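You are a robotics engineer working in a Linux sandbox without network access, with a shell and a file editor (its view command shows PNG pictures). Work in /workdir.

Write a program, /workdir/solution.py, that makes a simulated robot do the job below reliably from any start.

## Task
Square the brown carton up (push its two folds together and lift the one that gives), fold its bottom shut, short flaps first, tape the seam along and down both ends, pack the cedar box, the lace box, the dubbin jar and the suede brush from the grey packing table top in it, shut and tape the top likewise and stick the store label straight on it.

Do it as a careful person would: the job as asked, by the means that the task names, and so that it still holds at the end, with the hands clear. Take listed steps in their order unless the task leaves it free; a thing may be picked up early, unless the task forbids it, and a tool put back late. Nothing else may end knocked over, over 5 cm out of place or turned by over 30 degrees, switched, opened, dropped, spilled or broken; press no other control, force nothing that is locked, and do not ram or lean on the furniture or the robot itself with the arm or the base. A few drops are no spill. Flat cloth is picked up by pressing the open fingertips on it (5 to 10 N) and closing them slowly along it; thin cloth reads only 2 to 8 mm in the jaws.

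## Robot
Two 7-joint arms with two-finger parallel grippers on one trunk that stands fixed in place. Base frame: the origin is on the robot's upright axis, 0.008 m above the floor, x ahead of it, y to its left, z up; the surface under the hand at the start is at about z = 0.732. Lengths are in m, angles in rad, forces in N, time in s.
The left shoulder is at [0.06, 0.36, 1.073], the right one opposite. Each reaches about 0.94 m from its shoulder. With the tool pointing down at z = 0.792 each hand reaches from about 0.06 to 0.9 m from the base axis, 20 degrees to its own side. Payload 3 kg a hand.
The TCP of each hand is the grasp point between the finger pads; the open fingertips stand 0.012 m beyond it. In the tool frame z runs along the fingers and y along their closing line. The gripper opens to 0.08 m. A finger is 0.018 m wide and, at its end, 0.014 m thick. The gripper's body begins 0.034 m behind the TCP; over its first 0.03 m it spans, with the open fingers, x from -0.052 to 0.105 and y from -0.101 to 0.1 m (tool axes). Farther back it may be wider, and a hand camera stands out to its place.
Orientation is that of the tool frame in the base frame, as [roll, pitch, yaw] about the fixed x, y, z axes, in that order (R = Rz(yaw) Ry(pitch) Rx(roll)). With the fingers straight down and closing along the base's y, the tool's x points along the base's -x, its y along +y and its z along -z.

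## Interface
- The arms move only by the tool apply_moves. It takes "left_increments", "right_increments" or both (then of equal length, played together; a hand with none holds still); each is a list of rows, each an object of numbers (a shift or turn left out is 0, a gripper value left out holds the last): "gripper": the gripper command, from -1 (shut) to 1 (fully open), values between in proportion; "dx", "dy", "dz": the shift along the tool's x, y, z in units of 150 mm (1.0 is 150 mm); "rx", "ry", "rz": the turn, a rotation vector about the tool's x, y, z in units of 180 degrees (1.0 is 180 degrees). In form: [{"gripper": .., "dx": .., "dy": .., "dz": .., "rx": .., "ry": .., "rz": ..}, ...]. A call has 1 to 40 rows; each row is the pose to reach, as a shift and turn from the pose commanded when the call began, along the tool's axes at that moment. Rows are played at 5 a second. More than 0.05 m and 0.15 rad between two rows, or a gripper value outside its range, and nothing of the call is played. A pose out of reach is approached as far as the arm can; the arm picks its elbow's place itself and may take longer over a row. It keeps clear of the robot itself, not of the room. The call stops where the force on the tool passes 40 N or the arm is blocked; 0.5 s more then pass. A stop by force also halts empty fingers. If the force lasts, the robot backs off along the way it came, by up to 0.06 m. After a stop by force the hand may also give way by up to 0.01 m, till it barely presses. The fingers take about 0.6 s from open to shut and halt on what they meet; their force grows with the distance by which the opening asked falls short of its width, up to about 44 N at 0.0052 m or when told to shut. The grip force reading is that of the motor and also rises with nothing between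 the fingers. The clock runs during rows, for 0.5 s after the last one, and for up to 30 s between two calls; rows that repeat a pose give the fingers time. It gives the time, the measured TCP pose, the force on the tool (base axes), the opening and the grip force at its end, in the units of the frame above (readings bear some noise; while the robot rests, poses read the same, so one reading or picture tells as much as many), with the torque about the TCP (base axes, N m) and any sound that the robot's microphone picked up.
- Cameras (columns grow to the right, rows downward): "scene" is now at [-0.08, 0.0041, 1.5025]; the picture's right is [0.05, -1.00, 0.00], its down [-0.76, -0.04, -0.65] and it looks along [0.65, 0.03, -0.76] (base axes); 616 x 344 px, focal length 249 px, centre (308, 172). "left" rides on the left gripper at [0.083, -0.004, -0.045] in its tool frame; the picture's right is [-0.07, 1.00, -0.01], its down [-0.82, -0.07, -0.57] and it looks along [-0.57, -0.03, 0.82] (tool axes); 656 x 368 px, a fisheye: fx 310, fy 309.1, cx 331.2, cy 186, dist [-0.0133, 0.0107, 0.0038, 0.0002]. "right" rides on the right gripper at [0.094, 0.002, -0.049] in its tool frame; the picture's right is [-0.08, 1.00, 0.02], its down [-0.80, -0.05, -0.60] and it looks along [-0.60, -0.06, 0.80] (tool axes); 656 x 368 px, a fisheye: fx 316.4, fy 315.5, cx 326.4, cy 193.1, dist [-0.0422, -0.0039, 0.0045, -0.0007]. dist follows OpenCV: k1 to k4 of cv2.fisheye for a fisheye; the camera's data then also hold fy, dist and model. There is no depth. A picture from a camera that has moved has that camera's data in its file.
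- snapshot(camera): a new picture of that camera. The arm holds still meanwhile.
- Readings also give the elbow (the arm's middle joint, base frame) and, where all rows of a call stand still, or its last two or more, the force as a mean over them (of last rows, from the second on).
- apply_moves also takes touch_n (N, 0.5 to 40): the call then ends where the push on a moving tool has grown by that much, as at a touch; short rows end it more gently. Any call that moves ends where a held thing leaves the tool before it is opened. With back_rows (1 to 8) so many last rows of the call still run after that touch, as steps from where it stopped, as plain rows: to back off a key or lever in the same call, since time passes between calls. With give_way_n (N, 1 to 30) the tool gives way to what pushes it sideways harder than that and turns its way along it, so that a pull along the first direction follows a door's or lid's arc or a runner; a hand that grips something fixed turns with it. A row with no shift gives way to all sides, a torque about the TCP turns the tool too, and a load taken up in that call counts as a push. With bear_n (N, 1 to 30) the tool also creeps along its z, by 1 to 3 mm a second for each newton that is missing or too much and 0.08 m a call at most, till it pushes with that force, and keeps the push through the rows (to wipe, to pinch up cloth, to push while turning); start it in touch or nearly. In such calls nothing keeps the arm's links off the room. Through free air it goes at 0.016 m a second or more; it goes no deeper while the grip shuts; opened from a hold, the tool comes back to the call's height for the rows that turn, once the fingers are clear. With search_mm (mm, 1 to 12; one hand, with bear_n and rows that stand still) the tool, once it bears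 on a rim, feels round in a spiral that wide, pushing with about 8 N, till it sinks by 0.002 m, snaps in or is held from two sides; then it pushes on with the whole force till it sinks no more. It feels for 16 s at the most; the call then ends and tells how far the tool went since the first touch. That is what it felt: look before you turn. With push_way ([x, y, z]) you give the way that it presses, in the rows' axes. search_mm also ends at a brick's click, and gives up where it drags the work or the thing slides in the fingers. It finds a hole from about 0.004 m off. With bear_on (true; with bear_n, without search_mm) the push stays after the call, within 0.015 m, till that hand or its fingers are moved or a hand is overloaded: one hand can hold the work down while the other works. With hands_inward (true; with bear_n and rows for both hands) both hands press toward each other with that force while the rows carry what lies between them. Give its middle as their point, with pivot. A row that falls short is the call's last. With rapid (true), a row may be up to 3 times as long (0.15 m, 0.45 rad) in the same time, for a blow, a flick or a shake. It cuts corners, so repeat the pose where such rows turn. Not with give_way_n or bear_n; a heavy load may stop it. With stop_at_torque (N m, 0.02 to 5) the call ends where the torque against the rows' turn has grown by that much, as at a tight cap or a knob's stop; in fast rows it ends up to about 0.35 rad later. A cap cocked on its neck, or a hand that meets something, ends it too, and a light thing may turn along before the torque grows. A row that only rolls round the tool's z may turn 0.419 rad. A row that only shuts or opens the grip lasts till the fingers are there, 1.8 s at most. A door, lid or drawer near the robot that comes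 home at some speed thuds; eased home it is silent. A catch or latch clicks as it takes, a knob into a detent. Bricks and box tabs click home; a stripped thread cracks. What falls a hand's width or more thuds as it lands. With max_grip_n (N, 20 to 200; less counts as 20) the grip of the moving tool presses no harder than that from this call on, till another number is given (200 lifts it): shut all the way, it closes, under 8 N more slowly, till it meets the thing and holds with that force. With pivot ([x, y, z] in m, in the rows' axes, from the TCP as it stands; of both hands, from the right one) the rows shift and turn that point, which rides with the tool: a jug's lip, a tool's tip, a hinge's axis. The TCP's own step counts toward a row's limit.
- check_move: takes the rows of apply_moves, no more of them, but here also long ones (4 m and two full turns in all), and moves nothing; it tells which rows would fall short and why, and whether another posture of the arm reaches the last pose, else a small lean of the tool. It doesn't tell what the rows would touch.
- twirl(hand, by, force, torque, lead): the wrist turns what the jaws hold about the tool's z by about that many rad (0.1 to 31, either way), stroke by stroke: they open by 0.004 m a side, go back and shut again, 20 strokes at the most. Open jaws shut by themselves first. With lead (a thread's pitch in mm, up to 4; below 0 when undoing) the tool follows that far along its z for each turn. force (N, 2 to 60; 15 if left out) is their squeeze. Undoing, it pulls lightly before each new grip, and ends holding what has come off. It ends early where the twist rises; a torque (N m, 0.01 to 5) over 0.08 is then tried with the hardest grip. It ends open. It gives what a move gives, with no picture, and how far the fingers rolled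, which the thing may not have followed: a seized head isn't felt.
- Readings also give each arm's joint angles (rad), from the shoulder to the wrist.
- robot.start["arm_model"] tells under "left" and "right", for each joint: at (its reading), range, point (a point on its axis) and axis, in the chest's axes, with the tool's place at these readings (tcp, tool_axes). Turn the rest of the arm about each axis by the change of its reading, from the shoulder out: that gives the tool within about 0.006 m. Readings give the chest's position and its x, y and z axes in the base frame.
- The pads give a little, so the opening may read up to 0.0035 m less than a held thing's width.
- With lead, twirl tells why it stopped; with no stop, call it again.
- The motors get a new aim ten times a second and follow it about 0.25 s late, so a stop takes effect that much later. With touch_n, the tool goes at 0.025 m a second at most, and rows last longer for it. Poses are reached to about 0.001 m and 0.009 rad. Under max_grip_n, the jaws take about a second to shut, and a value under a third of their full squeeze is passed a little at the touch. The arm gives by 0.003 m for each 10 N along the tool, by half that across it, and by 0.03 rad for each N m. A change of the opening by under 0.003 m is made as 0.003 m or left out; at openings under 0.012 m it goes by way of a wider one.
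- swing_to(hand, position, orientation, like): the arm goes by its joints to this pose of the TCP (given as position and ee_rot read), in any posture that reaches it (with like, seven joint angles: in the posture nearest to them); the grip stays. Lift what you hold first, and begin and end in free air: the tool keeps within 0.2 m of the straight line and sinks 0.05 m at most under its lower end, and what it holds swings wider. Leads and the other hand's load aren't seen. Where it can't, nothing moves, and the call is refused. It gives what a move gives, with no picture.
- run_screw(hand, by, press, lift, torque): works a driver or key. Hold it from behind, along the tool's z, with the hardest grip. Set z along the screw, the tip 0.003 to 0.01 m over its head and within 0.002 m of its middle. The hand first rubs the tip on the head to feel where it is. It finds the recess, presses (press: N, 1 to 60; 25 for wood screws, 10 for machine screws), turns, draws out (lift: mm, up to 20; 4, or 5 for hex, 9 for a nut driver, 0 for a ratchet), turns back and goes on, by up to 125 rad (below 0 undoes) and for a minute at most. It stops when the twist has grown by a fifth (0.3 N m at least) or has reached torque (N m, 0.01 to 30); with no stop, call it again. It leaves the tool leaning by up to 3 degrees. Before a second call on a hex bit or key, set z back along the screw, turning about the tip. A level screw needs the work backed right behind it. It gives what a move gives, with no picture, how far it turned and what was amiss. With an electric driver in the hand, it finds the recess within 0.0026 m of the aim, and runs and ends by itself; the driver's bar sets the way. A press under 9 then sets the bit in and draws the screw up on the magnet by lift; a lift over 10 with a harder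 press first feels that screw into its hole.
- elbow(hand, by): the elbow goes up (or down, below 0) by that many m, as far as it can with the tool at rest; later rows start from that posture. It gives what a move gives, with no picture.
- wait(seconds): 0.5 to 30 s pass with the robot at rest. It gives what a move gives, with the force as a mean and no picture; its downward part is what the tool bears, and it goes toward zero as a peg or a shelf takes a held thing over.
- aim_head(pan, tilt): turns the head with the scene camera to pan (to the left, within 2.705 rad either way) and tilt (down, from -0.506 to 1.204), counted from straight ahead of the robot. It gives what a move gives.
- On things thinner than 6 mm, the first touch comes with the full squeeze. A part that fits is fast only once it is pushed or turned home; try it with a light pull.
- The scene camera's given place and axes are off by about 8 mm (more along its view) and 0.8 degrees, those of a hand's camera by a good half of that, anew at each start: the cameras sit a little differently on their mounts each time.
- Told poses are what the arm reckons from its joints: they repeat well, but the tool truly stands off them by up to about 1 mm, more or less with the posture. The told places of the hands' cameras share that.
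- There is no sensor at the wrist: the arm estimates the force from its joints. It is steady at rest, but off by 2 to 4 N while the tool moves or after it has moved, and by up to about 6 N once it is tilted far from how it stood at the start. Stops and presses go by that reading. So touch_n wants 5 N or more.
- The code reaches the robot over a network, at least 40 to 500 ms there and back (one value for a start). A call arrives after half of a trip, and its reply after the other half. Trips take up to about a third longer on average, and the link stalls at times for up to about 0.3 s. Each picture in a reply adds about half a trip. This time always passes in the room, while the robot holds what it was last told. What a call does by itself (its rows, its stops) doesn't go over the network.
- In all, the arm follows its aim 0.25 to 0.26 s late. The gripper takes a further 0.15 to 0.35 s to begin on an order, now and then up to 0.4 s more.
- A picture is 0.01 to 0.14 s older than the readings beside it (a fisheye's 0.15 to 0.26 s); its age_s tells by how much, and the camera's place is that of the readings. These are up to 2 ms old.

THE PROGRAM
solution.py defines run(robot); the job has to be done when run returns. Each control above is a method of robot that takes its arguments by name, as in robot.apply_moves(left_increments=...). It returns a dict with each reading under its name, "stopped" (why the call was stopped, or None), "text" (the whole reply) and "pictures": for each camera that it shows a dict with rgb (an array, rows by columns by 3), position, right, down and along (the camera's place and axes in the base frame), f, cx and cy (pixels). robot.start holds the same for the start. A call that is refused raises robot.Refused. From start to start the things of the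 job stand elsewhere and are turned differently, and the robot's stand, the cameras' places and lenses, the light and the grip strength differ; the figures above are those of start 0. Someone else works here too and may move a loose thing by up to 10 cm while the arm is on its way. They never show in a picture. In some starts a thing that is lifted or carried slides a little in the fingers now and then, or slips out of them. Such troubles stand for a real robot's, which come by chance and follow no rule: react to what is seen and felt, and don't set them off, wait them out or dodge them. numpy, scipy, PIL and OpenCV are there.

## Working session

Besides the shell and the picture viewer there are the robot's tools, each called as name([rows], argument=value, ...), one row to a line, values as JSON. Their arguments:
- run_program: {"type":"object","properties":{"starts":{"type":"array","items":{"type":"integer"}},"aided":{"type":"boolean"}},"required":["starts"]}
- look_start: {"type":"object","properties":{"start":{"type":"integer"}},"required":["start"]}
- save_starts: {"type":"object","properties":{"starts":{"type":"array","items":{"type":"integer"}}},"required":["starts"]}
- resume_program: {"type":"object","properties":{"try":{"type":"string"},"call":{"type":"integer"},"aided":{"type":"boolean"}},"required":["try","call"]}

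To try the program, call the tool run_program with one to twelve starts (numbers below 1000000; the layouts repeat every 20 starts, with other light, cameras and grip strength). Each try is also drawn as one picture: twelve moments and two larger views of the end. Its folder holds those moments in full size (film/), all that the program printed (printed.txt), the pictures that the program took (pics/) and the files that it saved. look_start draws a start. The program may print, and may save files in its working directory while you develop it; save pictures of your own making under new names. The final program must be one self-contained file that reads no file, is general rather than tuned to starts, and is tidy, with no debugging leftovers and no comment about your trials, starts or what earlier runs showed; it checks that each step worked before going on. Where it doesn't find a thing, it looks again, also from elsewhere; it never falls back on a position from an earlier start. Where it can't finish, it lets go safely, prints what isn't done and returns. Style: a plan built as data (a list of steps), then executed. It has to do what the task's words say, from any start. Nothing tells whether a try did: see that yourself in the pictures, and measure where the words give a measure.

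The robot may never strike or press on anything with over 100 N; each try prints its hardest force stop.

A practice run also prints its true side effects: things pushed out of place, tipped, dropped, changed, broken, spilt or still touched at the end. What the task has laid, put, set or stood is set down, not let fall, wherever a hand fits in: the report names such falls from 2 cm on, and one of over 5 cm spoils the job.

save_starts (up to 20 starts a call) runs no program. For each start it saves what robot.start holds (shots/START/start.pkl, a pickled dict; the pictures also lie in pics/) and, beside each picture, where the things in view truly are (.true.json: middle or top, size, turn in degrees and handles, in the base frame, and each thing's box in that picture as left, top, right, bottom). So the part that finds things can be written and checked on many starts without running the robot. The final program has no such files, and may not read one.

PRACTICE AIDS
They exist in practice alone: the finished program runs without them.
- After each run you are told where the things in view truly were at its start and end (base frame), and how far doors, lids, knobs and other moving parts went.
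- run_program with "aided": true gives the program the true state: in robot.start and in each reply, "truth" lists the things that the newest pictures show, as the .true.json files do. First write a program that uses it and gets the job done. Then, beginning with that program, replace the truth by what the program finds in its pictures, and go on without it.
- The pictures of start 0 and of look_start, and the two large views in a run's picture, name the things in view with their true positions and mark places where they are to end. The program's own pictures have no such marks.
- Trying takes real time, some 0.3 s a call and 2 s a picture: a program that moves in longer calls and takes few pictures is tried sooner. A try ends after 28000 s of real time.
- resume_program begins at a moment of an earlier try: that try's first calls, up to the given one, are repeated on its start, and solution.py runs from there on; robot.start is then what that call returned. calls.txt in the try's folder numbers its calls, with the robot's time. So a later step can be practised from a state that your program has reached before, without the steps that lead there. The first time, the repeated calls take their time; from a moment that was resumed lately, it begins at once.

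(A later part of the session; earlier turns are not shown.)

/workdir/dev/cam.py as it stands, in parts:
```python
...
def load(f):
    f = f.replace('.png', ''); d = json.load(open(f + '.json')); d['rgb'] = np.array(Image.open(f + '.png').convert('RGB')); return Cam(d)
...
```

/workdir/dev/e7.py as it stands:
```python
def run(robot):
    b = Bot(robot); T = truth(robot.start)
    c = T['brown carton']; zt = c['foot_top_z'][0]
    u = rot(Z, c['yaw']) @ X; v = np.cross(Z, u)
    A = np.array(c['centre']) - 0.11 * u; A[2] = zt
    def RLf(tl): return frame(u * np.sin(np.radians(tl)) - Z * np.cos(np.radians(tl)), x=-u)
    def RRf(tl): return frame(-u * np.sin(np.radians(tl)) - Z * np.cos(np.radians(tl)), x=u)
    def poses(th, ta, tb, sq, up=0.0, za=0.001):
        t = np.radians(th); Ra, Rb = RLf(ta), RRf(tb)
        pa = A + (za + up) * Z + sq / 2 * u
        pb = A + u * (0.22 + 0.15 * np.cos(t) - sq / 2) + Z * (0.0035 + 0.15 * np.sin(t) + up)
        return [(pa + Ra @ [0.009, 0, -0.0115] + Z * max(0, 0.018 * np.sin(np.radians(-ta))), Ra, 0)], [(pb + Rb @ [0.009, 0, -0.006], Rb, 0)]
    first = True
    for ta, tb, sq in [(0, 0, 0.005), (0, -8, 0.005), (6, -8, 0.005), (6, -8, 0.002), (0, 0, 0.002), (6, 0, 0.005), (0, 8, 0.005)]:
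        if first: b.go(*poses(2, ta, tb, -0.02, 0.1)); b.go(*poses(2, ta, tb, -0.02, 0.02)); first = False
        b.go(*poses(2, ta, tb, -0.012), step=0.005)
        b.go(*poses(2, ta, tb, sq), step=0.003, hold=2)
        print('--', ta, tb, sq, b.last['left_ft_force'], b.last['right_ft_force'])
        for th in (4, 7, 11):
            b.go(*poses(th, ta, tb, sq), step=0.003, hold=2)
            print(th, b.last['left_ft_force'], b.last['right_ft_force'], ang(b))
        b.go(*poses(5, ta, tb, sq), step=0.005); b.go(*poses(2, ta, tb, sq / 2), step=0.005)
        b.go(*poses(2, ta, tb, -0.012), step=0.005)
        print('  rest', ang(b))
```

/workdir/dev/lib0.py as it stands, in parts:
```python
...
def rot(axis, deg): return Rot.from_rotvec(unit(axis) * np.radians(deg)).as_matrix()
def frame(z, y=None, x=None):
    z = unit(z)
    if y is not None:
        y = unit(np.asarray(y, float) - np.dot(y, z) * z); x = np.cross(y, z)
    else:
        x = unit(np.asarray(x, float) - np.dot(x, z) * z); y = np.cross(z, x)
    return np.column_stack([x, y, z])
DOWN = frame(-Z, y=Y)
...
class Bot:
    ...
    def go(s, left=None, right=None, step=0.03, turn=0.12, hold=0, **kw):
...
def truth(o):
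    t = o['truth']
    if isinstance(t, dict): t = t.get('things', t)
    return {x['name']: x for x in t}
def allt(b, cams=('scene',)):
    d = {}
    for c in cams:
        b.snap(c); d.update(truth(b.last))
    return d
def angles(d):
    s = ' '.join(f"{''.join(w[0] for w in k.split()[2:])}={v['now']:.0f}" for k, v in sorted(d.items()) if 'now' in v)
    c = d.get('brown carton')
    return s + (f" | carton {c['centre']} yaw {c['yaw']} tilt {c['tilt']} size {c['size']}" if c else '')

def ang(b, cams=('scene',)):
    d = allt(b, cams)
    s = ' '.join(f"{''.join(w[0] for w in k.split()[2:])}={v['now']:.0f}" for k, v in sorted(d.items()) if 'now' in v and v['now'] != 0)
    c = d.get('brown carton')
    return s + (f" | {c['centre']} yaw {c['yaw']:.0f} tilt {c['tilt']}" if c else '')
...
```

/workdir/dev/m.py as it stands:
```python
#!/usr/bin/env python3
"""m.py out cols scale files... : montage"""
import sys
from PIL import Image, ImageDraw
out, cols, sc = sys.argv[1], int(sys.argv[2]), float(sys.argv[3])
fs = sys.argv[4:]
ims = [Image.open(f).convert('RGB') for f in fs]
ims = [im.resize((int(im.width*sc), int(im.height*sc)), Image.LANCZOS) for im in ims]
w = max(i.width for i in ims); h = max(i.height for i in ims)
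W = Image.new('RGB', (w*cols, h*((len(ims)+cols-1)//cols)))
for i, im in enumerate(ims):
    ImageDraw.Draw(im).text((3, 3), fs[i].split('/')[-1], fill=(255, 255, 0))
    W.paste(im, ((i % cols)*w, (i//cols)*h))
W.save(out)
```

run_program(starts=[10], aided=true)

```text
start 10: the program ran to its end; ended at 94 s after 86 calls; force stops 0; side effects: kit gun is still touched; picture: runs/013_start10/film.png
truly, at the start (base frame, m): brown carton middle [0.682, -0.005, 0.743], turned -80.0 degrees; cedar box middle [0.776, 0.306, 0.759], turned 116.0 degrees; brown carton inside top [0.638, -0.013, 0.819], turned -80.0 degrees; lace box middle [0.758, 0.187, 0.754], turned 65.0 degrees; dubbin jar middle [0.613, 0.173, 0.763], turned 160.0 degrees; suede brush middle [0.601, 0.36, 0.757], turned -104.0 degrees; store label middle [0.571, -0.542, 0.816], turned -97.0 degrees; brown carton left bottom flap middle [0.592, 0.015, 0.749], turned to 0.0 degrees (shut 90.0, open 0.0); brown carton back bottom flap middle [0.621, -0.168, 0.752], turned to 0.0 degrees (shut 90.0, open 0.0); brown carton left wall middle [0.675, 0.03, 0.749], turned to 2.0 degrees (shut 90.0, open 0.0); brown carton front bottom flap middle [0.594, -0.021, 0.743], turned to 0.0 degrees (shut 90.0, open 0.0); brown carton back wall middle [0.708, -0.152, 0.752], turned to 178.0 degrees (shut 90.0, open 0.0); brown carton left top flap middle [0.759, 0.045, 0.749], turned to 0.0 degrees (shut 90.0, open 0.0); red tape gun middle [0.681, -0.378, 0.77], turned -14.0 degrees; brown carton front top flap middle [0.769, 0.011, 0.743], turned to 0.0 degrees (shut 90.0, open 0.0)
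truly, at the end (base frame, m): brown carton middle [0.684, -0.004, 0.743], turned -80.0 degrees; cedar box middle [0.776, 0.306, 0.759], turned 116.0 degrees; brown carton inside top [0.64, -0.012, 0.82], turned -80.0 degrees; lace box middle [0.758, 0.187, 0.754], turned 65.0 degrees; dubbin jar middle [0.613, 0.173, 0.763], turned 160.0 degrees; suede brush middle [0.601, 0.36, 0.757], turned -104.0 degrees; store label middle [0.571, -0.542, 0.816], turned -97.0 degrees; brown carton left wall middle [0.678, 0.03, 0.749], turned to 2.0 degrees (shut 90.0, open 0.0); red tape gun middle [0.684, -0.377, 0.77], turned -15.0 degrees; brown carton left bottom flap middle [0.594, 0.016, 0.749], turned to 0.0 degrees (shut 90.0, open 0.0); brown carton left top flap middle [0.761, 0.045, 0.749], turned to 0.0 degrees (shut 90.0, open 0.0); brown carton back wall middle [0.709, -0.152, 0.752], turned to 178.0 degrees (shut 90.0, open 0.0); brown carton front bottom flap middle [0.596, -0.019, 0.743], turned to -0.0 degrees (shut 90.0, open 0.0); brown carton back bottom flap middle [0.622, -0.167, 0.752], turned to 0.0 degrees (shut 90.0, open 0.0); brown carton back top flap middle [0.797, -0.137, 0.752], turned to 0.0 degrees (shut 90.0, open 0.0); brown carton front top flap middle [0.771, 0.011, 0.743], turned to -0.0 degrees (shut 90.0, open 0.0)
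truly, parts that move: brown carton left bottom flap turns from 90 (shut) to 0 (open) degrees: 0 at the start, 0 to 0 on the way, 0 at the end; brown carton back bottom flap turns from 90 (shut) to 0 (open) degrees: 0 at the start, 0 to 0 on the way, 0 at the end; brown carton left wall turns from 90 (shut) to 0 (open) degrees: 2 at the start, 2 to 2 on the way, 2 at the end; brown carton front bottom flap turns from 90 (shut) to 0 (open) degrees: 0 at the start, 0 to 0 on the way, -0 at the end; brown carton back wall turns from 90 (shut) to 0 (open) degrees: 178 at the start, 178 to 178 on the way, 178 at the end; brown carton left top flap turns from 90 (shut) to 0 (open) degrees: 0 at the start, 0 to 0 on the way, 0 at the end; brown carton front top flap turns from 90 (shut) to 0 (open) degrees: 0 at the start, 0 to 0 on the way, -0 at the end; brown carton back top flap turns from 90 (shut) to 0 (open) degrees: 0 at the start, 0 to 0 on the way, 0 at the end
] yaw -80 tilt 1
7 [-0.4, 5.3, 1.2] [1.9, -5.8, -0.5] bw=178 lw=2 | [0.682, -0.004, 0.746] yaw -80 tilt 2
11 [-0.8, 6.2, 0.9] [2.0, -6.7, -0.2] bw=178 lw=2 | [0.682, -0.004, 0.75] yaw -80 tilt 4
  rest bw=178 lw=2 | [0.682, -0.005, 0.743] yaw -80 tilt 0
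-- 0 -8 0.005 [-0.9, 5.3, 0.8] [1.7, -6.1, -0.9]
4 [-1.3, 5.3, 0.9] [1.8, -6.1, -0.3] bw=178 lw=2 | [0.682, -0.005, 0.744] yaw -80 tilt 1
7 [-1.5, 5.9, 1.0] [1.2, -6.7, -0.3] bw=178 lw=2 | [0.682, -0.005, 0.747] yaw -80 tilt 2
11 [-1.6, 6.5, 1.1] [1.0, -6.9, -0.8] bw=178 lw=2 | [0.682, -0.004, 0.75] yaw -80 tilt 4
  rest bw=178 lw=2 | [0.682, -0.004, 0.743] yaw -80 tilt 0
-- 6 -8 0.005 [-0.9, 5.4, 2.7] [-0.2, -4.3, 0.6]
4 [-0.9, 5.9, 2.8] [0.9, -4.7, -1.6] bw=178 lw=2 | [0.683, -0.004, 0.744] yaw -80 tilt 1
7 [-0.7, 5.7, 2.8] [1.3, -5.0, -2.2] bw=178 lw=2 | [0.683, -0.004, 0.746] yaw -80 tilt 2
11 [-0.8, 5.9, 2.8] [0.0, -7.5, 0.1] bw=178 lw=2 | [0.683, -0.004, 0.75] yaw -80 tilt 4
  rest bw=178 lw=2 | [0.683, -0.004, 0.743] yaw -80 tilt 0
-- 6 -8 0.002 [0.3, 2.5, 3.1] [0.1, -3.8, 0.8]
4 [-0.2, 2.9, 3.4] [0.1, -3.7, 0.1] bw=178 lw=2 | [0.683, -0.004, 0.744] yaw -80 tilt 1
7 [-0.3, 2.9, 3.4] [0.6, -3.3, 0.2] bw=178 lw=2 | [0.684, -0.004, 0.746] yaw -80 tilt 2
11 [-0.3, 3.3, 3.4] [0.9, -6.4, -1.4] bw=178 lw=2 | [0.684, -0.003, 0.75] yaw -80 tilt 4
  rest bw=178 lw=2 | [0.684, -0.004, 0.743] yaw -80 tilt 0
-- 0 0 0.002 [-0.2, 3.9, -0.7] [0.7, -2.9, -0.8]
4 [-0.8, 4.4, -0.5] [-1.2, -3.1, -1.1] bw=178 lw=2 | [0.684, -0.004, 0.744] yaw -80 tilt 1
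7 [-0.8, 5.1, -0.2] [-0.3, -4.3, 0.7] bw=178 lw=2 | [0.684, -0.004, 0.746] yaw -80 tilt 2
11 [-0.9, 5.6, -0.7] [-0.4, -4.2, -1.7] bw=178 lw=2 | [0.684, -0.004, 0.75] yaw -80 tilt 4
  rest bw=178 lw=2 | [0.684, -0.004, 0.743] yaw -80 tilt 0
-- 6 0 0.005 [-1.2, 5.9, 2.5] [0.6, -5.2, 0.5]
4 [-1.2, 5.7, 2.3] [1.8, -5.5, -0.1] bw=178 lw=2 | [0.684, -0.005, 0.744] yaw -80 tilt 1
7 [-1.6, 5.8, 2.5] [0.8, -7.2, -1.6] bw=178 lw=2 | [0.684, -0.004, 0.746] yaw -80 tilt 2
11 [-1.8, 6.6, 2.7] [1.4, -8.4, -0.4] bw=178 lw=2 | [0.684, -0.004, 0.75] yaw -80 tilt 4
  rest bw=178 lw=2 | [0.684, -0.005, 0.743] yaw -80 tilt 0
-- 0 8 0.005 [-0.3, 4.8, 0.6] [1.8, -5.2, 5.0]
4 [-0.3, 6.4, 0.5] [0.5, -6.5, 0.2] bw=178 lw=2 | [0.684, -0.004, 0.743] yaw -80 tilt 0
7 [-0.8, 6.8, 0.8] [1.2, -6.4, -1.3] bw=178 lw=2 | [0.684, -0.004, 0.745] yaw -80 tilt 1
11 [-1.2, 7.8, 1.3] [0.4, -8.6, -0.1] bw=178 lw=2 | [0.684, -0.004, 0.748] yaw -80 tilt 3
  rest bw=178 lw=2 | [0.684, -0.004, 0.743] yaw -80 tilt 0
```

```bash
cd /workdir/dev; python3 - <<'E'
s=open('e7.py').read()
s=s.replace("[(0, 0, 0.005), (0, -8, 0.005), (6, -8, 0.005), (6, -8, 0.002), (0, 0, 0.002), (6, 0, 0.005), (0, 8, 0.005)]","[(0, 0, 0.011), (0, -8, 0.011), (6, -8, 0.011), (0, 0, 0.017), (0, -8, 0.017), (6, -8, 0.017)]")
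s=s.replace("for th in (4, 7, 11):","for th in (3, 5, 9):").replace("print('--', ta, tb, sq, b.last['left_ft_force'], b.last['right_ft_force'])","print('--', ta, tb, sq, b.last['left_ft_force'], b.last['right_ft_force'], ang(b))")
s=s.replace("        print('  rest', ang(b))\n","")
open('e7.py','w').write(s)
s=open('lib0.py').read()
s=s.replace("for k, v in sorted(d.items()) if 'now' in v and v['now'] != 0)","for k, v in sorted(d.items()) if 'now' in v and abs(v['now']) > 0.5 and ('wall' not in k or 'left' in k))")
open('lib0.py','w').write(s)
E
cat lib0.py e7.py > ../solution.py
```

```text
(no output)
```

run_program(starts=[10], aided=true)

```text
start 10: the program ran to its end; ended at 80 s after 74 calls; force stops 0; side effects: none; picture: runs/014_start10/film.png
truly, at the start (base frame, m): brown carton middle [0.682, -0.005, 0.743], turned -80.0 degrees; cedar box middle [0.776, 0.306, 0.759], turned 116.0 degrees; brown carton inside top [0.638, -0.013, 0.819], turned -80.0 degrees; lace box middle [0.758, 0.187, 0.754], turned 65.0 degrees; dubbin jar middle [0.613, 0.173, 0.763], turned 160.0 degrees; suede brush middle [0.601, 0.36, 0.757], turned -104.0 degrees; store label middle [0.571, -0.542, 0.816], turned -97.0 degrees; brown carton left bottom flap middle [0.592, 0.015, 0.749], turned to 0.0 degrees (shut 90.0, open 0.0); brown carton back bottom flap middle [0.621, -0.168, 0.752], turned to 0.0 degrees (shut 90.0, open 0.0); brown carton left wall middle [0.675, 0.03, 0.749], turned to 2.0 degrees (shut 90.0, open 0.0); brown carton front bottom flap middle [0.594, -0.021, 0.743], turned to 0.0 degrees (shut 90.0, open 0.0); brown carton back wall middle [0.708, -0.152, 0.752], turned to 178.0 degrees (shut 90.0, open 0.0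); brown carton left top flap middle [0.759, 0.045, 0.749], turned to 0.0 degrees (shut 90.0, open 0.0); red tape gun middle [0.681, -0.378, 0.77], turned -14.0 degrees; brown carton front top flap middle [0.769, 0.011, 0.743], turned to 0.0 degrees (shut 90.0, open 0.0)
truly, at the end (base frame, m): brown carton middle [0.685, -0.004, 0.743], turned -80.0 degrees; cedar box middle [0.776, 0.306, 0.759], turned 116.0 degrees; brown carton inside top [0.641, -0.012, 0.819], turned -80.0 degrees; lace box middle [0.758, 0.187, 0.754], turned 65.0 degrees; dubbin jar middle [0.613, 0.173, 0.763], turned 160.0 degrees; suede brush middle [0.601, 0.36, 0.757], turned -104.0 degrees; store label middle [0.571, -0.542, 0.816], turned -97.0 degrees; brown carton right wall middle [0.717, -0.187, 0.745], turned to 2.0 degrees (shut 90.0, open 0.0); brown carton left wall middle [0.679, 0.03, 0.749], turned to 2.0 degrees (shut 90.0, open 0.0); red tape gun middle [0.681, -0.378, 0.77], turned -14.0 degrees; brown carton right bottom flap middle [0.633, -0.201, 0.745], turned to -0.0 degrees (shut 90.0, open 0.0); brown carton left bottom flap middle [0.595, 0.016, 0.749], turned to 0.0 degrees (shut 90.0, open 0.0); brown carton back wall middle [0.71, -0.152, 0.752], turned to 178.0 degrees (shut 90.0, open 0.0); brown carton left top flap middle [0.762, 0.045, 0.749], turned to 0.0 degrees (shut 90.0, open 0.0); brown carton right top flap middle [0.8, -0.172, 0.745], turned to -0.0 degrees (shut 90.0, open 0.0); brown carton back bottom flap middle [0.623, -0.167, 0.752], turned to 0.0 degrees (shut 90.0, open 0.0)
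truly, parts that move: brown carton left bottom flap turns from 90 (shut) to 0 (open) degrees: 0 at the start, 0 to 0 on the way, 0 at the end; brown carton back bottom flap turns from 90 (shut) to 0 (open) degrees: 0 at the start, 0 to 0 on the way, 0 at the end; brown carton left wall turns from 90 (shut) to 0 (open) degrees: 2 at the start, 2 to 9.3 on the way, 2 at the end; brown carton front bottom flap turns from 90 (shut) to 0 (open) degrees: 0 at the start, 0 to 0 on the way, 0 at the end; brown carton back wall turns from 90 (shut) to 0 (open) degrees: 178 at the start, 170.7 to 178 on the way, 178 at the end; brown carton left top flap turns from 90 (shut) to 0 (open) degrees: 0 at the start, 0 to 0 on the way, 0 at the end; brown carton front top flap turns from 90 (shut) to 0 (open) degrees: 0 at the start, 0 to 0 on the way, 0 at the end; brown carton back top flap turns from 90 (shut) to 0 (open) degrees: 0 at the start, 0 to 0 on the way, 0 at the end
-- 0 0 0.011 [-1.0, 9.7, 2.5] [1.6, -8.5, 0.3] lw=2 | [0.683, -0.005, 0.743] yaw -80 tilt 0
3 [-1.2, 10.1, 2.2] [0.8, -7.9, -0.4] lw=2 | [0.683, -0.005, 0.744] yaw -80 tilt 0
5 [-1.2, 10.3, 2.2] [1.8, -9.4, -0.2] lw=2 | [0.682, -0.005, 0.744] yaw -80 tilt 1
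9 [-1.2, 11.2, 2.3] [2.8, -11.2, 0.2] lw=2 | [0.683, -0.004, 0.747] yaw -80 tilt 2
-- 0 -8 0.011 [-1.7, 10.9, 2.9] [2.5, -11.0, -1.0] lw=2 | [0.682, -0.005, 0.743] yaw -80 tilt 0
3 [-1.7, 10.8, 3.0] [1.9, -10.4, -1.8] lw=2 | [0.682, -0.005, 0.744] yaw -80 tilt 0
5 [-1.6, 10.5, 3.0] [2.2, -11.1, -1.3] lw=2 | [0.682, -0.005, 0.745] yaw -80 tilt 1
9 [-1.9, 11.6, 3.2] [1.7, -12.0, -0.8] lw=2 | [0.682, -0.004, 0.749] yaw -80 tilt 3
-- 6 -8 0.011 [-0.9, 10.5, 3.9] [1.6, -8.6, 2.0] lw=2 | [0.684, -0.004, 0.743] yaw -80 tilt 0
3 [-0.8, 10.2, 4.1] [1.9, -9.6, 0.0] lw=2 | [0.684, -0.004, 0.743] yaw -80 tilt 0
5 [-0.7, 10.3, 4.2] [1.3, -10.0, 0.9] lw=2 | [0.683, -0.004, 0.745] yaw -80 tilt 1
9 [-0.9, 10.4, 4.2] [1.3, -11.2, 0.3] lw=2 | [0.684, -0.004, 0.748] yaw -80 tilt 3
-- 0 0 0.017 [-2.1, 16.4, 2.8] [2.5, -14.5, -0.8] lw=2 | [0.684, -0.005, 0.743] yaw -80 tilt 0
3 [-2.0, 16.3, 3.0] [1.9, -15.3, -1.2] lw=2 | [0.684, -0.005, 0.743] yaw -80 tilt 0
5 [-2.1, 16.3, 2.8] [2.8, -15.9, -1.4] lw=2 | [0.684, -0.005, 0.744] yaw -80 tilt 1
9 [-2.2, 16.8, 3.1] [2.5, -17.2, 0.4] lw=2 | [0.684, -0.005, 0.747] yaw -80 tilt 2
-- 0 -8 0.017 [-3.7, 17.2, 3.5] [3.1, -17.1, 0.2] lw=2 | [0.685, -0.005, 0.743] yaw -80 tilt 0
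3 [-3.7, 17.3, 3.7] [2.9, -16.7, 0.3] lw=2 | [0.685, -0.005, 0.743] yaw -80 tilt 0
5 [-2.8, 16.8, 2.6] [3.1, -15.0, 1.1] lw=2 | [0.685, -0.004, 0.745] yaw -80 tilt 1
9 [-2.8, 17.2, 2.1] [1.9, -16.0, 0.5] lw=2 | [0.685, -0.004, 0.748] yaw -80 tilt 3
-- 6 -8 0.017 [-2.7, 16.5, 5.5] [3.3, -16.2, 0.4] lw=2 | [0.685, -0.005, 0.743] yaw -80 tilt 0
3 [-2.1, 16.3, 5.2] [2.1, -17.1, -0.1] lw=2 | [0.685, -0.005, 0.743] yaw -80 tilt 0
5 [-2.4, 16.6, 5.5] [3.4, -17.3, -0.7] lw=2 | [0.685, -0.005, 0.745] yaw -80 tilt 1
9 [-2.1, 16.5, 5.1] [3.1, -17.1, 1.0] lw=9 | [0.685, -0.005, 0.743] yaw -80 tilt 0
```

```bash
cd /workdir/dev; cat > e7.py <<'E'
def run(robot):
    b = Bot(robot); T = truth(robot.start)
    c = T['brown carton']; zt = c['foot_top_z'][0]
    u = rot(Z, c['yaw']) @ X; v = np.cross(Z, u)
    A = np.array(c['centre']) - 0.11 * u; A[2] = zt
    def RLf(tl): return frame(u * np.sin(np.radians(tl)) - Z * np.cos(np.radians(tl)), x=-u)
    def RRf(tl): return frame(-u * np.sin(np.radians(tl)) - Z * np.cos(np.radians(tl)), x=u)
    def poses(th, ta, tb, db, sq, up=0.0):
        t = np.radians(th); Ra, Rb = RLf(ta), RRf(tb)
        pa = A + (up + 0.018 * np.sin(np.radians(ta)) - 0.001) * Z + sq / 2 * u
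        pb = A + u * (0.22 + 0.15 * np.cos(t) - sq / 2) + Z * (0.0035 + 0.15 * np.sin(t) + up - db)
        return [(pa + Ra @ [0.009, 0, -0.0115], Ra, 0)], [(pb + Rb @ [0.009, 0, -0.0115], Rb, 0)]
    first = True
    for k in [(9, -8, 0.005), (9, 8, 0.000), (9, 8, 0.002), (12, -8, 0.005), (9, 8, -0.001)]:
        if first: b.go(*poses(2, *k, -0.02, 0.1)); b.go(*poses(2, *k, -0.02, 0.02)); first = False
        b.go(*poses(2, *k, -0.012), step=0.005)
        b.go(*poses(2, *k, 0.005), step=0.003, hold=2)
        for sq in (0.005, 0.008, 0.011, 0.015, 0.019, 0.024):
            b.go(*poses(9, *k, sq), step=0.003, hold=2)
            a = ang(b)
            if 'lw=2 ' not in a: break
        print(k, sq, b.last['left_ft_force'], b.last['right_ft_force'], b.last['left_position'][2] - zt, a)
        b.go(*poses(5, *k, 0.005), step=0.005); b.go(*poses(2, *k, 0.002), step=0.005)
        b.go(*poses(2, *k, -0.012), step=0.005)
        A = np.array(allt(b)['brown carton']['centre']) - 0.11 * u; A[2] = zt
E
cat lib0.py e7.py > ../solution.py
```

```text
(no output)
```

run_program(starts=[10,9], aided=true)

```text
start 10: the program ran to its end; ended at 78 s after 74 calls; force stops 0; side effects: kit carton is still touched; kit carton right is still touched; kit carton left is still touched; kit gun is still touched; picture: runs/015_start10/film.png
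truly, at the start (base frame, m): brown carton middle [0.682, -0.005, 0.743], turned -80.0 degrees; cedar box middle [0.776, 0.306, 0.759], turned 116.0 degrees; brown carton inside top [0.638, -0.013, 0.819], turned -80.0 degrees; lace box middle [0.758, 0.187, 0.754], turned 65.0 degrees; dubbin jar middle [0.613, 0.173, 0.763], turned 160.0 degrees; suede brush middle [0.601, 0.36, 0.757], turned -104.0 degrees; store label middle [0.571, -0.542, 0.816], turned -97.0 degrees; brown carton left bottom flap middle [0.592, 0.015, 0.749], turned to 0.0 degrees (shut 90.0, open 0.0); brown carton back bottom flap middle [0.621, -0.168, 0.752], turned to 0.0 degrees (shut 90.0, open 0.0); brown carton left wall middle [0.675, 0.03, 0.749], turned to 2.0 degrees (shut 90.0, open 0.0); brown carton front bottom flap middle [0.594, -0.021, 0.743], turned to 0.0 degrees (shut 90.0, open 0.0); brown carton back wall middle [0.708, -0.152, 0.752], turned to 178.0 degrees (shut 90.0, open 0.0); brown carton left top flap middle [0.759, 0.045, 0.749], turned to 0.0 degrees (shut 90.0, open 0.0); red tape gun middle [0.681, -0.378, 0.77], turned -14.0 degrees; brown carton front top flap middle [0.769, 0.011, 0.743], turned to 0.0 degrees (shut 90.0, open 0.0)
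truly, at the end (base frame, m): brown carton middle [0.682, 0.008, 0.744], turned -80.0 degrees; cedar box middle [0.776, 0.306, 0.759], turned 116.0 degrees; brown carton inside top [0.638, 0.001, 0.821], turned -80.0 degrees; lace box middle [0.758, 0.187, 0.754], turned 65.0 degrees; dubbin jar middle [0.613, 0.173, 0.763], turned 160.0 degrees; suede brush middle [0.601, 0.36, 0.757], turned -104.0 degrees; store label middle [0.571, -0.542, 0.816], turned -97.0 degrees; brown carton left wall middle [0.676, 0.043, 0.75], turned to 2.1 degrees (shut 90.0, open 0.0); brown carton left top flap middle [0.759, 0.058, 0.75], turned to 0.0 degrees (shut 90.0, open 0.0); brown carton back wall middle [0.708, -0.139, 0.755], turned to 177.9 degrees (shut 90.0, open 0.0); brown carton left bottom flap middle [0.592, 0.028, 0.75], turned to 0.0 degrees (shut 90.0, open 0.0); red tape gun middle [0.682, -0.379, 0.77], turned -15.0 degrees; brown carton front top flap middle [0.769, 0.024, 0.744], turned to 0.0 degrees (shut 90.0, open 0.0); brown carton back bottom flap middle [0.621, -0.155, 0.755], turned to -0.0 degrees (shut 90.0, open 0.0); brown carton back top flap middle [0.796, -0.123, 0.755], turned to -0.0 degrees (shut 90.0, open 0.0); brown carton front bottom flap middle [0.595, -0.007, 0.744], turned to 0.0 degrees (shut 90.0, open 0.0)
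truly, parts that move: brown carton left bottom flap turns from 90 (shut) to 0 (open) degrees: 0 at the start, 0 to 0 on the way, 0 at the end; brown carton back bottom flap turns from 90 (shut) to 0 (open) degrees: 0 at the start, 0 to 0 on the way, -0 at the end; brown carton left wall turns from 90 (shut) to 0 (open) degrees: 2 at the start, 2 to 9 on the way, 2.1 at the end; brown carton front bottom flap turns from 90 (shut) to 0 (open) degrees: 0 at the start, 0 to 0 on the way, 0 at the end; brown carton back wall turns from 90 (shut) to 0 (open) degrees: 178 at the start, 171 to 178 on the way, 177.9 at the end; brown carton left top flap turns from 90 (shut) to 0 (open) degrees: 0 at the start, 0 to 0 on the way, 0 at the end; brown carton front top flap turns from 90 (shut) to 0 (open) degrees: 0 at the start, 0 to 0 on the way, 0 at the end; brown carton back top flap turns from 90 (shut) to 0 (open) degrees: 0 at the start, 0 to 0 on the way, -0 at the end
(9, -8, 0.005) 0.015 [-4.5, 16.6, 4.8] [1.6, -16.2, 0.4] 0.01319999999999999 lw=9 | [0.684, -0.005, 0.743] yaw -80 tilt 0
(9, 8, 0.0) 0.011 [-1.8, 11.0, 3.4] [1.6, -10.1, -0.9] 0.0131 lw=6 | [0.683, -0.005, 0.745] yaw -80 tilt 1
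(9, 8, 0.002) 0.008 [-0.3, 9.0, 3.3] [2.0, -8.2, -1.2] 0.01319999999999999 lw=3 | [0.683, -0.005, 0.746] yaw -80 tilt 2
  !! right stopped  err [ 0.0018 -0.0132 -0.    ] 0.014 
(12, -8, 0.005) 0.024 [-4.2, 24.5, 4.6] [3.5, -22.0, 1.1] 0.013499999999999956 lw=9 | [0.686, -0.005, 0.743] yaw -80 tilt 0
  !! right stopped  err [-0.0024  0.0127  0.0002] 0.015 
  !! right stopped  err [ 0.0026 -0.0117  0.0014] 0.013 
(9, 8, -0.001) 0.024 [-9.6, 26.5, 7.7] [4.3, -22.0, 1.0] 0.013900000000000023 lw=2 | [0.684, 0.003, 0.75] yaw -80 tilt 4
  !! right stopped  err [-0.0017  0.0119 -0.0005] 0.006

start 9: the program crashed; ended at 7 s after 3 calls; force stops 1, the hardest at 40 N; side effects: none; picture: runs/015_start9/film.png
truly, at the start (base frame, m): brown carton middle [0.39, 0.039, 0.735], turned -78.0 degrees; cedar box middle [0.634, 0.083, 0.751], turned 39.0 degrees; brown carton inside top [0.346, 0.03, 0.812], turned -78.0 degrees; lace box middle [0.626, 0.29, 0.746], turned 1.0 degrees; dubbin jar middle [0.602, -0.054, 0.755], turned -179.0 degrees; suede brush middle [0.462, 0.365, 0.749], turned -175.0 degrees; store label middle [0.467, -0.526, 0.808], turned -121.0 degrees; brown carton back top flap middle [0.507, -0.09, 0.744], turned to 0.0 degrees (shut 90.0, open 0.0); brown carton back wall middle [0.42, -0.108, 0.744], turned to 178.0 degrees (shut 90.0, open 0.0); red tape gun middle [0.517, -0.351, 0.762], turned -29.0 degrees; brown carton back bottom flap middle [0.333, -0.126, 0.744], turned to 0.0 degrees (shut 90.0, open 0.0); store box lid middle [0.867, 0.328, 0.86], turned -92.0 degrees; brown carton front top flap middle [0.477, 0.057, 0.735], turned to 0.0 degrees (shut 90.0, open 0.0); brown carton left top flap middle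 [0.466, 0.09, 0.741], turned to 0.0 degrees (shut 90.0, open 0.0); brown carton left wall middle [0.383, 0.073, 0.741], turned to 2.0 degrees (shut 90.0, open 0.0); store box middle [0.867, 0.328, 0.801], turned -92.0 degrees
truly, at the end (base frame, m): brown carton middle [0.39, 0.039, 0.735], turned -78.0 degrees; cedar box middle [0.634, 0.083, 0.751], turned 39.0 degrees; brown carton inside top [0.346, 0.03, 0.812], turned -78.0 degrees; lace box middle [0.626, 0.29, 0.746], turned 1.0 degrees; dubbin jar middle [0.602, -0.054, 0.755], turned -179.0 degrees; suede brush middle [0.462, 0.365, 0.749], turned -175.0 degrees; store label middle [0.467, -0.526, 0.808], turned -121.0 degrees; brown carton right wall middle [0.427, -0.143, 0.738], turned to 2.0 degrees (shut 90.0, open 0.0); brown carton left wall middle [0.383, 0.073, 0.741], turned to 2.0 degrees (shut 90.0, open 0.0); brown carton right top flap middle [0.51, -0.125, 0.738], turned to -0.0 degrees (shut 90.0, open 0.0); brown carton back wall middle [0.42, -0.108, 0.744], turned to 178.0 degrees (shut 90.0, open 0.0); brown carton left bottom flap middle [0.299, 0.056, 0.741], turned to 0.0 degrees (shut 90.0, open 0.0); brown carton right bottom flap middle [0.344, -0.16, 0.738], turned to -0.0 degrees (shut 90.0, open 0.0); brown carton left top flap middle [0.466, 0.09, 0.741], turned to 0.0 degrees (shut 90.0, open 0.0); brown carton back top flap middle [0.507, -0.09, 0.744], turned to 0.0 degrees (shut 90.0, open 0.0); brown carton back bottom flap middle [0.333, -0.126, 0.744], turned to 0.0 degrees (shut 90.0, open 0.0)
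truly, parts that move: brown carton back top flap turns from 90 (shut) to 0 (open) degrees: 0 at the start, 0 to 0 on the way, 0 at the end; brown carton back wall turns from 90 (shut) to 0 (open) degrees: 178 at the start, 178 to 178 on the way, 178 at the end; brown carton back bottom flap turns from 90 (shut) to 0 (open) degrees: 0 at the start, 0 to 0 on the way, 0 at the end; brown carton front top flap turns from 90 (shut) to 0 (open) degrees: 0 at the start, 0 to 0 on the way, 0 at the end; brown carton left top flap turns from 90 (shut) to 0 (open) degrees: 0 at the start, 0 to 0 on the way, 0 at the end; brown carton left wall turns from 90 (shut) to 0 (open) degrees: 2 at the start, 2 to 2 on the way, 2 at the end; brown carton left bottom flap turns from 90 (shut) to 0 (open) degrees: 0 at the start, 0 to 0 on the way, 0 at the end; brown carton front bottom flap turns from 90 (shut) to 0 (open) degrees: 0 at the start, 0 to 0 on the way, 0 at the end
  !! left stopped stopped in row 5 (left hand): the force on the tool passed its limit at 40 N (the readings err [-0.001   0.0004  0.0021] 0.003 
  !! right stopped stopped in row 5 (left hand): the force on the tool passed its limit at 40 N (the readings err [ 0.0008 -0.0011  0.0026] 0.001 
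Traceback (most recent call last):
  File "solution.py", line 118, in run
    b.go(*poses(2, *k, -0.012), step=0.005)
    ~~~~^^^^^^^^^^^^^^^^^^^^^^^^^^^^^^^^^^^
  File "solution.py", line 63, in go
    if o['stopped'] and 'touch_n' not in kw and s.strict: raise Stop()
                                                          ^^^^^^^^^^^^
<run_path>.Stop
```

```bash
cd /workdir; ls runs/015_start9/film; python3 dev/m.py /tmp/a.png 1 1.6 runs/015_start9/film/11*; cat runs/015_start9/calls.txt; grep -o '"foot_top_z": [^]]*' shots/9/pics/000_scene.true.json | sort | uniq -c
```

```text
00_0s.png
01_0s.png
02_0s.png
03_7s.png
04_7s.png
05_7s.png
06_7s.png
07_7s.png
08_7s.png
09_7s.png
10_7s.png
11_7s.png
1 3.6 s apply_moves
2 4.8 s apply_moves
3 6.5 s apply_moves
      1 "foot_top_z": [0.733, 0.737
      1 "foot_top_z": [0.733, 0.759
      1 "foot_top_z": [0.733, 0.765
      1 "foot_top_z": [0.733, 0.769
      1 "foot_top_z": [0.733, 0.778
      1 "foot_top_z": [0.733, 0.791
      1 "foot_top_z": [0.733, 0.869
      1 "foot_top_z": [0.807, 0.809
      1 "foot_top_z": [0.847, 0.872
```

View /tmp/a.png

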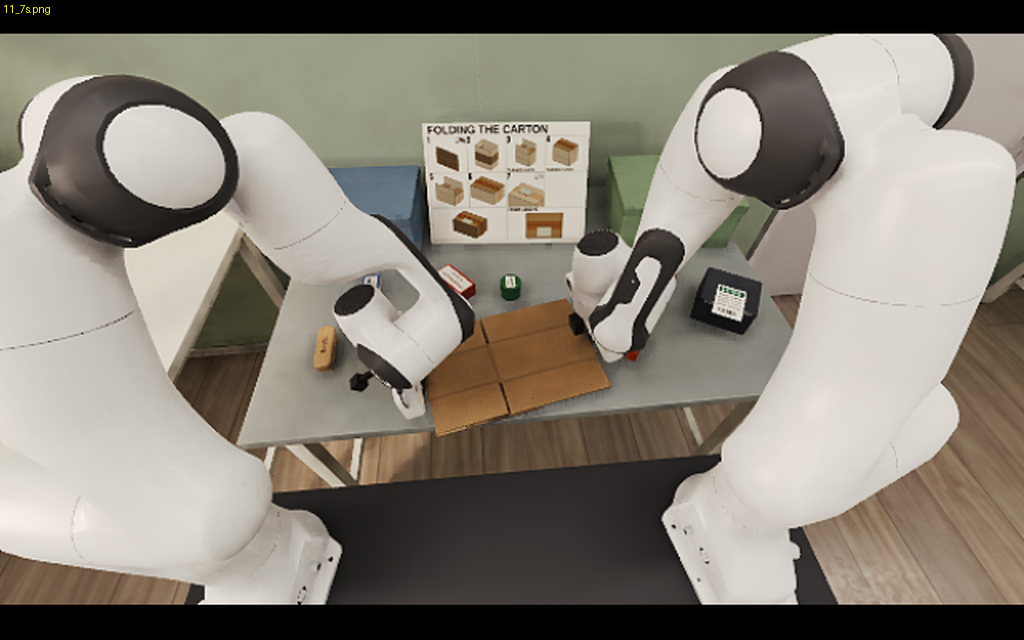

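```bash
cd /workdir/dev
cat > sq.py <<'E'
def open_tube(b, A, u, zt, top=130):
    A = np.array([A[0], A[1], zt]); B = A + 0.37 * u
    def RLf(tl): return frame(u * np.sin(np.radians(tl)) - Z * np.cos(np.radians(tl)), x=-u)
    def RRf(tl): return frame(-u * np.sin(np.radians(tl)) - Z * np.cos(np.radians(tl)), x=u)
    def poses(th, sq, up=0.0, ta=7, tb=12):
        t = np.radians(th); Ra, Rb = RLf(ta), RRf(tb)
        pa = A + (up + 0.018 * np.sin(np.radians(ta)) - 0.0005) * Z + sq / 2 * u
        pb = A + u * (0.22 + 0.15 * np.cos(t) - sq / 2) + Z * (0.0015 + 0.15 * np.sin(t) + up)
        return (pa + Ra @ [0.009, 0, -0.0115], Ra, 0), (pb + Rb @ [0.009, 0, -0.0115], Rb, 0)
    def run(w, **k):
        b.go(left=[x[0] for x in w], right=[x[1] for x in w], **k)
    run([poses(2, -0.03, 0.1), poses(2, -0.02, 0.03)]); run([poses(2, -0.015, 0.005)], step=0.008)
    run([poses(2, -0.012), poses(2, 0.012)], step=0.002, hold=1)
    run([poses(5, 0.016), poses(10, 0.02)], step=0.004, hold=2); print(b.last['left_ft_force'], ang(b))
    run([poses(20, 0.012), poses(30, 0.008), poses(45, 0.005)], step=0.008, hold=1); print(b.last['left_ft_force'], ang(b))
    A0 = A + 0.0035 * Z
    def st(th, phi, tl, tr, sq, lift=0.0):
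        d = np.sqrt(0.22 ** 2 + 0.15 ** 2 + 2 * 0.22 * 0.15 * np.cos(np.radians(th))) - sq
        a = np.degrees(np.arctan2(0.15 * np.sin(np.radians(th)), 0.22 + 0.15 * np.cos(np.radians(th))))
        e = u * np.cos(np.radians(phi)) + Z * np.sin(np.radians(phi)); t = np.radians(max(a - phi, 0))
        pa = A0 + Z * (0.22 * np.sin(t) + lift) + u * (0.22 - 0.22 * np.cos(t)); pb = pa + d * e
        Ra, Rb = RLf(tl), RRf(tr)
        return (pa + Ra @ [0.009, 0, -0.010], Ra, 0), (pb + Rb @ [0.009, 0, -0.0095], Rb, 0)
    def mv(*aa, **k):
        run([st(*a) for a in aa], step=0.008, **k)
        print(aa[-1], b.last['left_ft_force'], b.last['right_ft_force'], ang(b))
    mv((55, 12, 12, 12, 0.003, 0.004), (70, 5, 20, 12, 0.002, 0.006), (90, 0, 25, 12, 0.001, 0.008))
    mv((105, 0, 30, 12, 0, 0.008), (120, 0, 35, 12, 0, 0.008), (top, 0, 42, 12, 0, 0.008))
    return mv
def set_down(b, mv, u):
    mv((120, 0, 35, 10, 0, 0.008), (105, 0, 30, 10, 0, 0.006), (90, 10, 25, 10, 0, 0.004), (82, 20, 22, 10, 0, 0.003), (78, 30, 20, 10, 0, 0.003))
    mv((62, 25, 15, 10, -0.004, 0.003))
    l, r = b.cmd['left'], b.cmd['right']
    b.go(left=[(l[0] - 0.02 * u + 0.01 * Z, l[1]), (l[0] - 0.04 * u + 0.2 * Z, l[1])], right=[(r[0] + 0.03 * u, r[1]), (r[0] + 0.04 * u + 0.1 * Z, r[1])])
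E
cat > e8.py <<'E'
def run(robot):
    b = Bot(robot); T = truth(robot.start)
    c = T['brown carton']; zt = c['foot_top_z'][0]
    u = rot(Z, c['yaw']) @ X; v = np.cross(Z, u)
    mv = open_tube(b, np.array(c['centre']) - 0.11 * u, u, zt)
    robot.wait(seconds=20)
    set_down(b, mv, u)
    b.go(left=[([0.5, 0.35, 1.0], DOWN)], right=[([0.45, -0.2, 1.05], DOWN)])
    d = allt(b); print(angles(d))
E
cat lib0.py sq.py e8.py > ../solution.py
```

```text
(no output)
```

run_program(starts=[10], aided=true)

```text
start 10: the program ran to its end; ended at 59 s after 19 calls; force stops 0; side effects: none; picture: runs/016_start10/film.png
truly, at the start (base frame, m): brown carton middle [0.682, -0.005, 0.743], turned -80.0 degrees; cedar box middle [0.776, 0.306, 0.759], turned 116.0 degrees; brown carton inside top [0.638, -0.013, 0.819], turned -80.0 degrees; lace box middle [0.758, 0.187, 0.754], turned 65.0 degrees; dubbin jar middle [0.613, 0.173, 0.763], turned 160.0 degrees; suede brush middle [0.601, 0.36, 0.757], turned -104.0 degrees; store label middle [0.571, -0.542, 0.816], turned -97.0 degrees; brown carton left bottom flap middle [0.592, 0.015, 0.749], turned to 0.0 degrees (shut 90.0, open 0.0); brown carton back bottom flap middle [0.621, -0.168, 0.752], turned to 0.0 degrees (shut 90.0, open 0.0); brown carton left wall middle [0.675, 0.03, 0.749], turned to 2.0 degrees (shut 90.0, open 0.0); brown carton front bottom flap middle [0.594, -0.021, 0.743], turned to 0.0 degrees (shut 90.0, open 0.0); brown carton back wall middle [0.708, -0.152, 0.752], turned to 178.0 degrees (shut 90.0, open 0.0); brown carton left top flap middle [0.759, 0.045, 0.749], turned to 0.0 degrees (shut 90.0, open 0.0); red tape gun middle [0.681, -0.378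, 0.77], turned -14.0 degrees; brown carton front top flap middle [0.769, 0.011, 0.743], turned to 0.0 degrees (shut 90.0, open 0.0)
truly, at the end (base frame, m): brown carton middle [0.684, -0.015, 0.743], turned -80.0 degrees; cedar box middle [0.776, 0.306, 0.759], turned 116.0 degrees; brown carton inside top [0.64, -0.022, 0.819], turned -80.0 degrees; lace box middle [0.758, 0.187, 0.754], turned 65.0 degrees; dubbin jar middle [0.613, 0.173, 0.763], turned 160.0 degrees; suede brush middle [0.601, 0.36, 0.757], turned -104.0 degrees; store label middle [0.571, -0.542, 0.816], turned -97.0 degrees; brown carton back bottom flap middle [0.622, -0.178, 0.752], turned to 0.0 degrees (shut 90.0, open 0.0); brown carton front bottom flap middle [0.596, -0.03, 0.743], turned to -0.0 degrees (shut 90.0, open 0.0); brown carton left bottom flap middle [0.594, 0.005, 0.749], turned to 0.0 degrees (shut 90.0, open 0.0); brown carton back wall middle [0.709, -0.163, 0.752], turned to 178.0 degrees (shut 90.0, open 0.0); red tape gun middle [0.679, -0.366, 0.77], turned -10.0 degrees; brown carton left wall middle [0.678, 0.02, 0.749], turned to 2.0 degrees (shut 90.0, open 0.0)
truly, parts that move: brown carton left bottom flap turns from 90 (shut) to 0 (open) degrees: 0 at the start, 0 to 0 on the way, 0 at the end; brown carton back bottom flap turns from 90 (shut) to 0 (open) degrees: 0 at the start, 0 to 0 on the way, 0 at the end; brown carton left wall turns from 90 (shut) to 0 (open) degrees: 2 at the start, 2 to 2 on the way, 2 at the end; brown carton front bottom flap turns from 90 (shut) to 0 (open) degrees: 0 at the start, 0 to 0 on the way, -0 at the end; brown carton back wall turns from 90 (shut) to 0 (open) degrees: 178 at the start, 178 to 178 on the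 way, 178 at the end; brown carton left top flap turns from 90 (shut) to 0 (open) degrees: 0 at the start, 0 to 0 on the way, 0 at the end; brown carton front top flap turns from 90 (shut) to 0 (open) degrees: 0 at the start, 0 to 0 on the way, -0 at the end; brown carton back top flap turns from 90 (shut) to 0 (open) degrees: 0 at the start, 0 to 0 on the way, 0 at the end
[-0.3, 0.1, 2.2] lw=2 | [0.684, -0.015, 0.743] yaw -80 tilt 0
[-0.8, -2.8, 3.0] lw=2 | [0.684, -0.015, 0.743] yaw -80 tilt 0
(90, 0, 25, 12, 0.001, 0.008) [0.4, 0.8, -0.9] [0.5, 0.2, -0.6] lw=2 | [0.684, -0.015, 0.743] yaw -80 tilt 0
(130, 0, 42, 12, 0, 0.008) [0.3, -0.1, -0.6] [-0.2, -1.3, 1.6] lw=2 | [0.684, -0.015, 0.743] yaw -80 tilt 0
(78, 30, 20, 10, 0, 0.003) [1.2, -0.1, -0.3] [-1.0, 0.0, -0.3] lw=2 | [0.684, -0.015, 0.743] yaw -80 tilt 0
(62, 25, 15, 10, -0.004, 0.003) [-0.1, 0.6, -1.0] [0.2, -0.5, -0.6] lw=2 | [0.684, -0.015, 0.743] yaw -80 tilt 0
bbf=0 bw=178 fbf=-0 lbf=0 lw=2 | carton [0.684, -0.015, 0.743] yaw -80.0 tilt 0 size [0.22, 0.101, 0.004]
```

```bash
cd /workdir; cat > dev/lay.py <<'E'
import json, glob, numpy as np
def things(s):
    T = {}
    for c in ('right', 'left', 'scene'):
        d = json.load(open(f'/workdir/shots/{s}/pics/000_{c}.true.json'))
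        for x in (d if isinstance(d, list) else d.get('things', d)): T[x['name']] = x
    return T
def carton(T):
    if 'brown carton' in T:
        c = T['brown carton']; a = np.radians(c['yaw']); u = np.array([np.cos(a), np.sin(a)]); return np.array(c['centre'][:2]) - 0.11 * u, u
    l, k = np.array(T['brown carton left wall']['centre'][:2]), np.array(T['brown carton back wall']['centre'][:2]); u = (k - l) / np.linalg.norm(k - l)
    return l - 0.075 * u, u
def outline(x, n=12):
    a = np.radians(x['yaw']); e = np.array([[np.cos(a), np.sin(a)], [-np.sin(a), np.cos(a)]]); g = np.linspace(-.5, .5, n)
    return np.array([np.array(x['centre'][:2]) + (i * x['size'][0]) * e[0] + (j * x['size'][1]) * e[1] for i in g for j in g])
if __name__ == '__main__':
    for s in range(20):
        T = things(s); A, u = carton(T); v = np.array([-u[1], u[0]]); out = []
        for k in ('red tape gun', 'cedar box', 'lace box', 'dubbin jar', 'suede brush'):
            if k not in T: out.append(k[:4] + '?'); continue
            P = outline(T[k]) - A; a, b = P @ u, P @ v; m = abs(b) < 0.11
            if m.any():
                if a[m].mean() > 0.18: out.append(f'{k[:4]} B+{a[m].min()-0.37:.2f}')
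                else: out.append(f'{k[:4]} A-{-a[m].max():.2f}')
        print(s, (A + 0.185 * u).round(2), round(np.degrees(np.arctan2(u[1], u[0]))), out)
E
python3 dev/lay.py
```

```text
0 [0.56 0.1 ] -2 []
1 [0.54 0.1 ] -74 ['red  B+0.01', 'lace A-0.06', 'sued A-0.17']
2 [ 0.44 -0.02] -123 ['red  B+0.03', 'ceda A-0.14', 'lace A-0.02', 'sued A-0.19']
3 [0.57 0.26] -173 []
4 [ 0.54 -0.02] -94 ['red  B+0.01', 'ceda A-0.24', 'lace A-0.04', 'dubb A-0.11', 'sued A-0.19']
5 [ 0.53 -0.13] -100 ['red  B+-0.00', 'ceda A-0.13']
6 [0.59 0.12] -57 ['red  B+-0.06', 'lace A-0.03']
7 [0.6 0. ] -108 ['red  B+0.04', 'ceda A-0.03', 'lace A-0.09', 'sued A-0.17']
8 [0.62 0.06] -74 ['red  B+-0.02', 'ceda A-0.19', 'lace A-0.03', 'dubb A-0.12', 'sued A-0.26']
9 [ 0.41 -0.03] -78 ['red  B+0.00', 'sued A-0.18']
10 [ 0.7  -0.08] -80 ['red  B+0.02', 'ceda A-0.22', 'lace A-0.02', 'dubb A-0.04', 'sued A-0.21']
11 [0.44 0.07] -98 ['red  B+-0.01', 'ceda A-0.14', 'lace A-0.06', 'dubb A-0.04']
12 [0.71 0.06] -95 ['red  B+0.03', 'ceda A-0.19', 'lace A-0.05']
13 [0.48 0.05] -69 ['red  B+0.00', 'sued A-0.06']
14 [ 0.69 -0.07] -76 ['red  B+0.12', 'ceda A-0.20', 'sued A-0.11']
15 [ 0.64 -0.02] -52 ['red  B+-0.05', 'sued A-0.05']
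16 [0.58 0.03] -81 ['red  B+-0.02', 'ceda A-0.08', 'dubb A-0.31', 'sued A-0.08']
17 [0.52 0.08] -59 ['red  B+0.01', 'dubb A-0.09', 'sued A-0.21']
18 [0.63 0.29] -67 ['red  B+-0.00', 'ceda A-0.26', 'lace A-0.02', 'dubb A-0.08', 'sued A-0.19']
19 [ 0.47 -0.12] -128 ['red  B+-0.04', 'dubb A-0.27', 'sued A-0.11']
```

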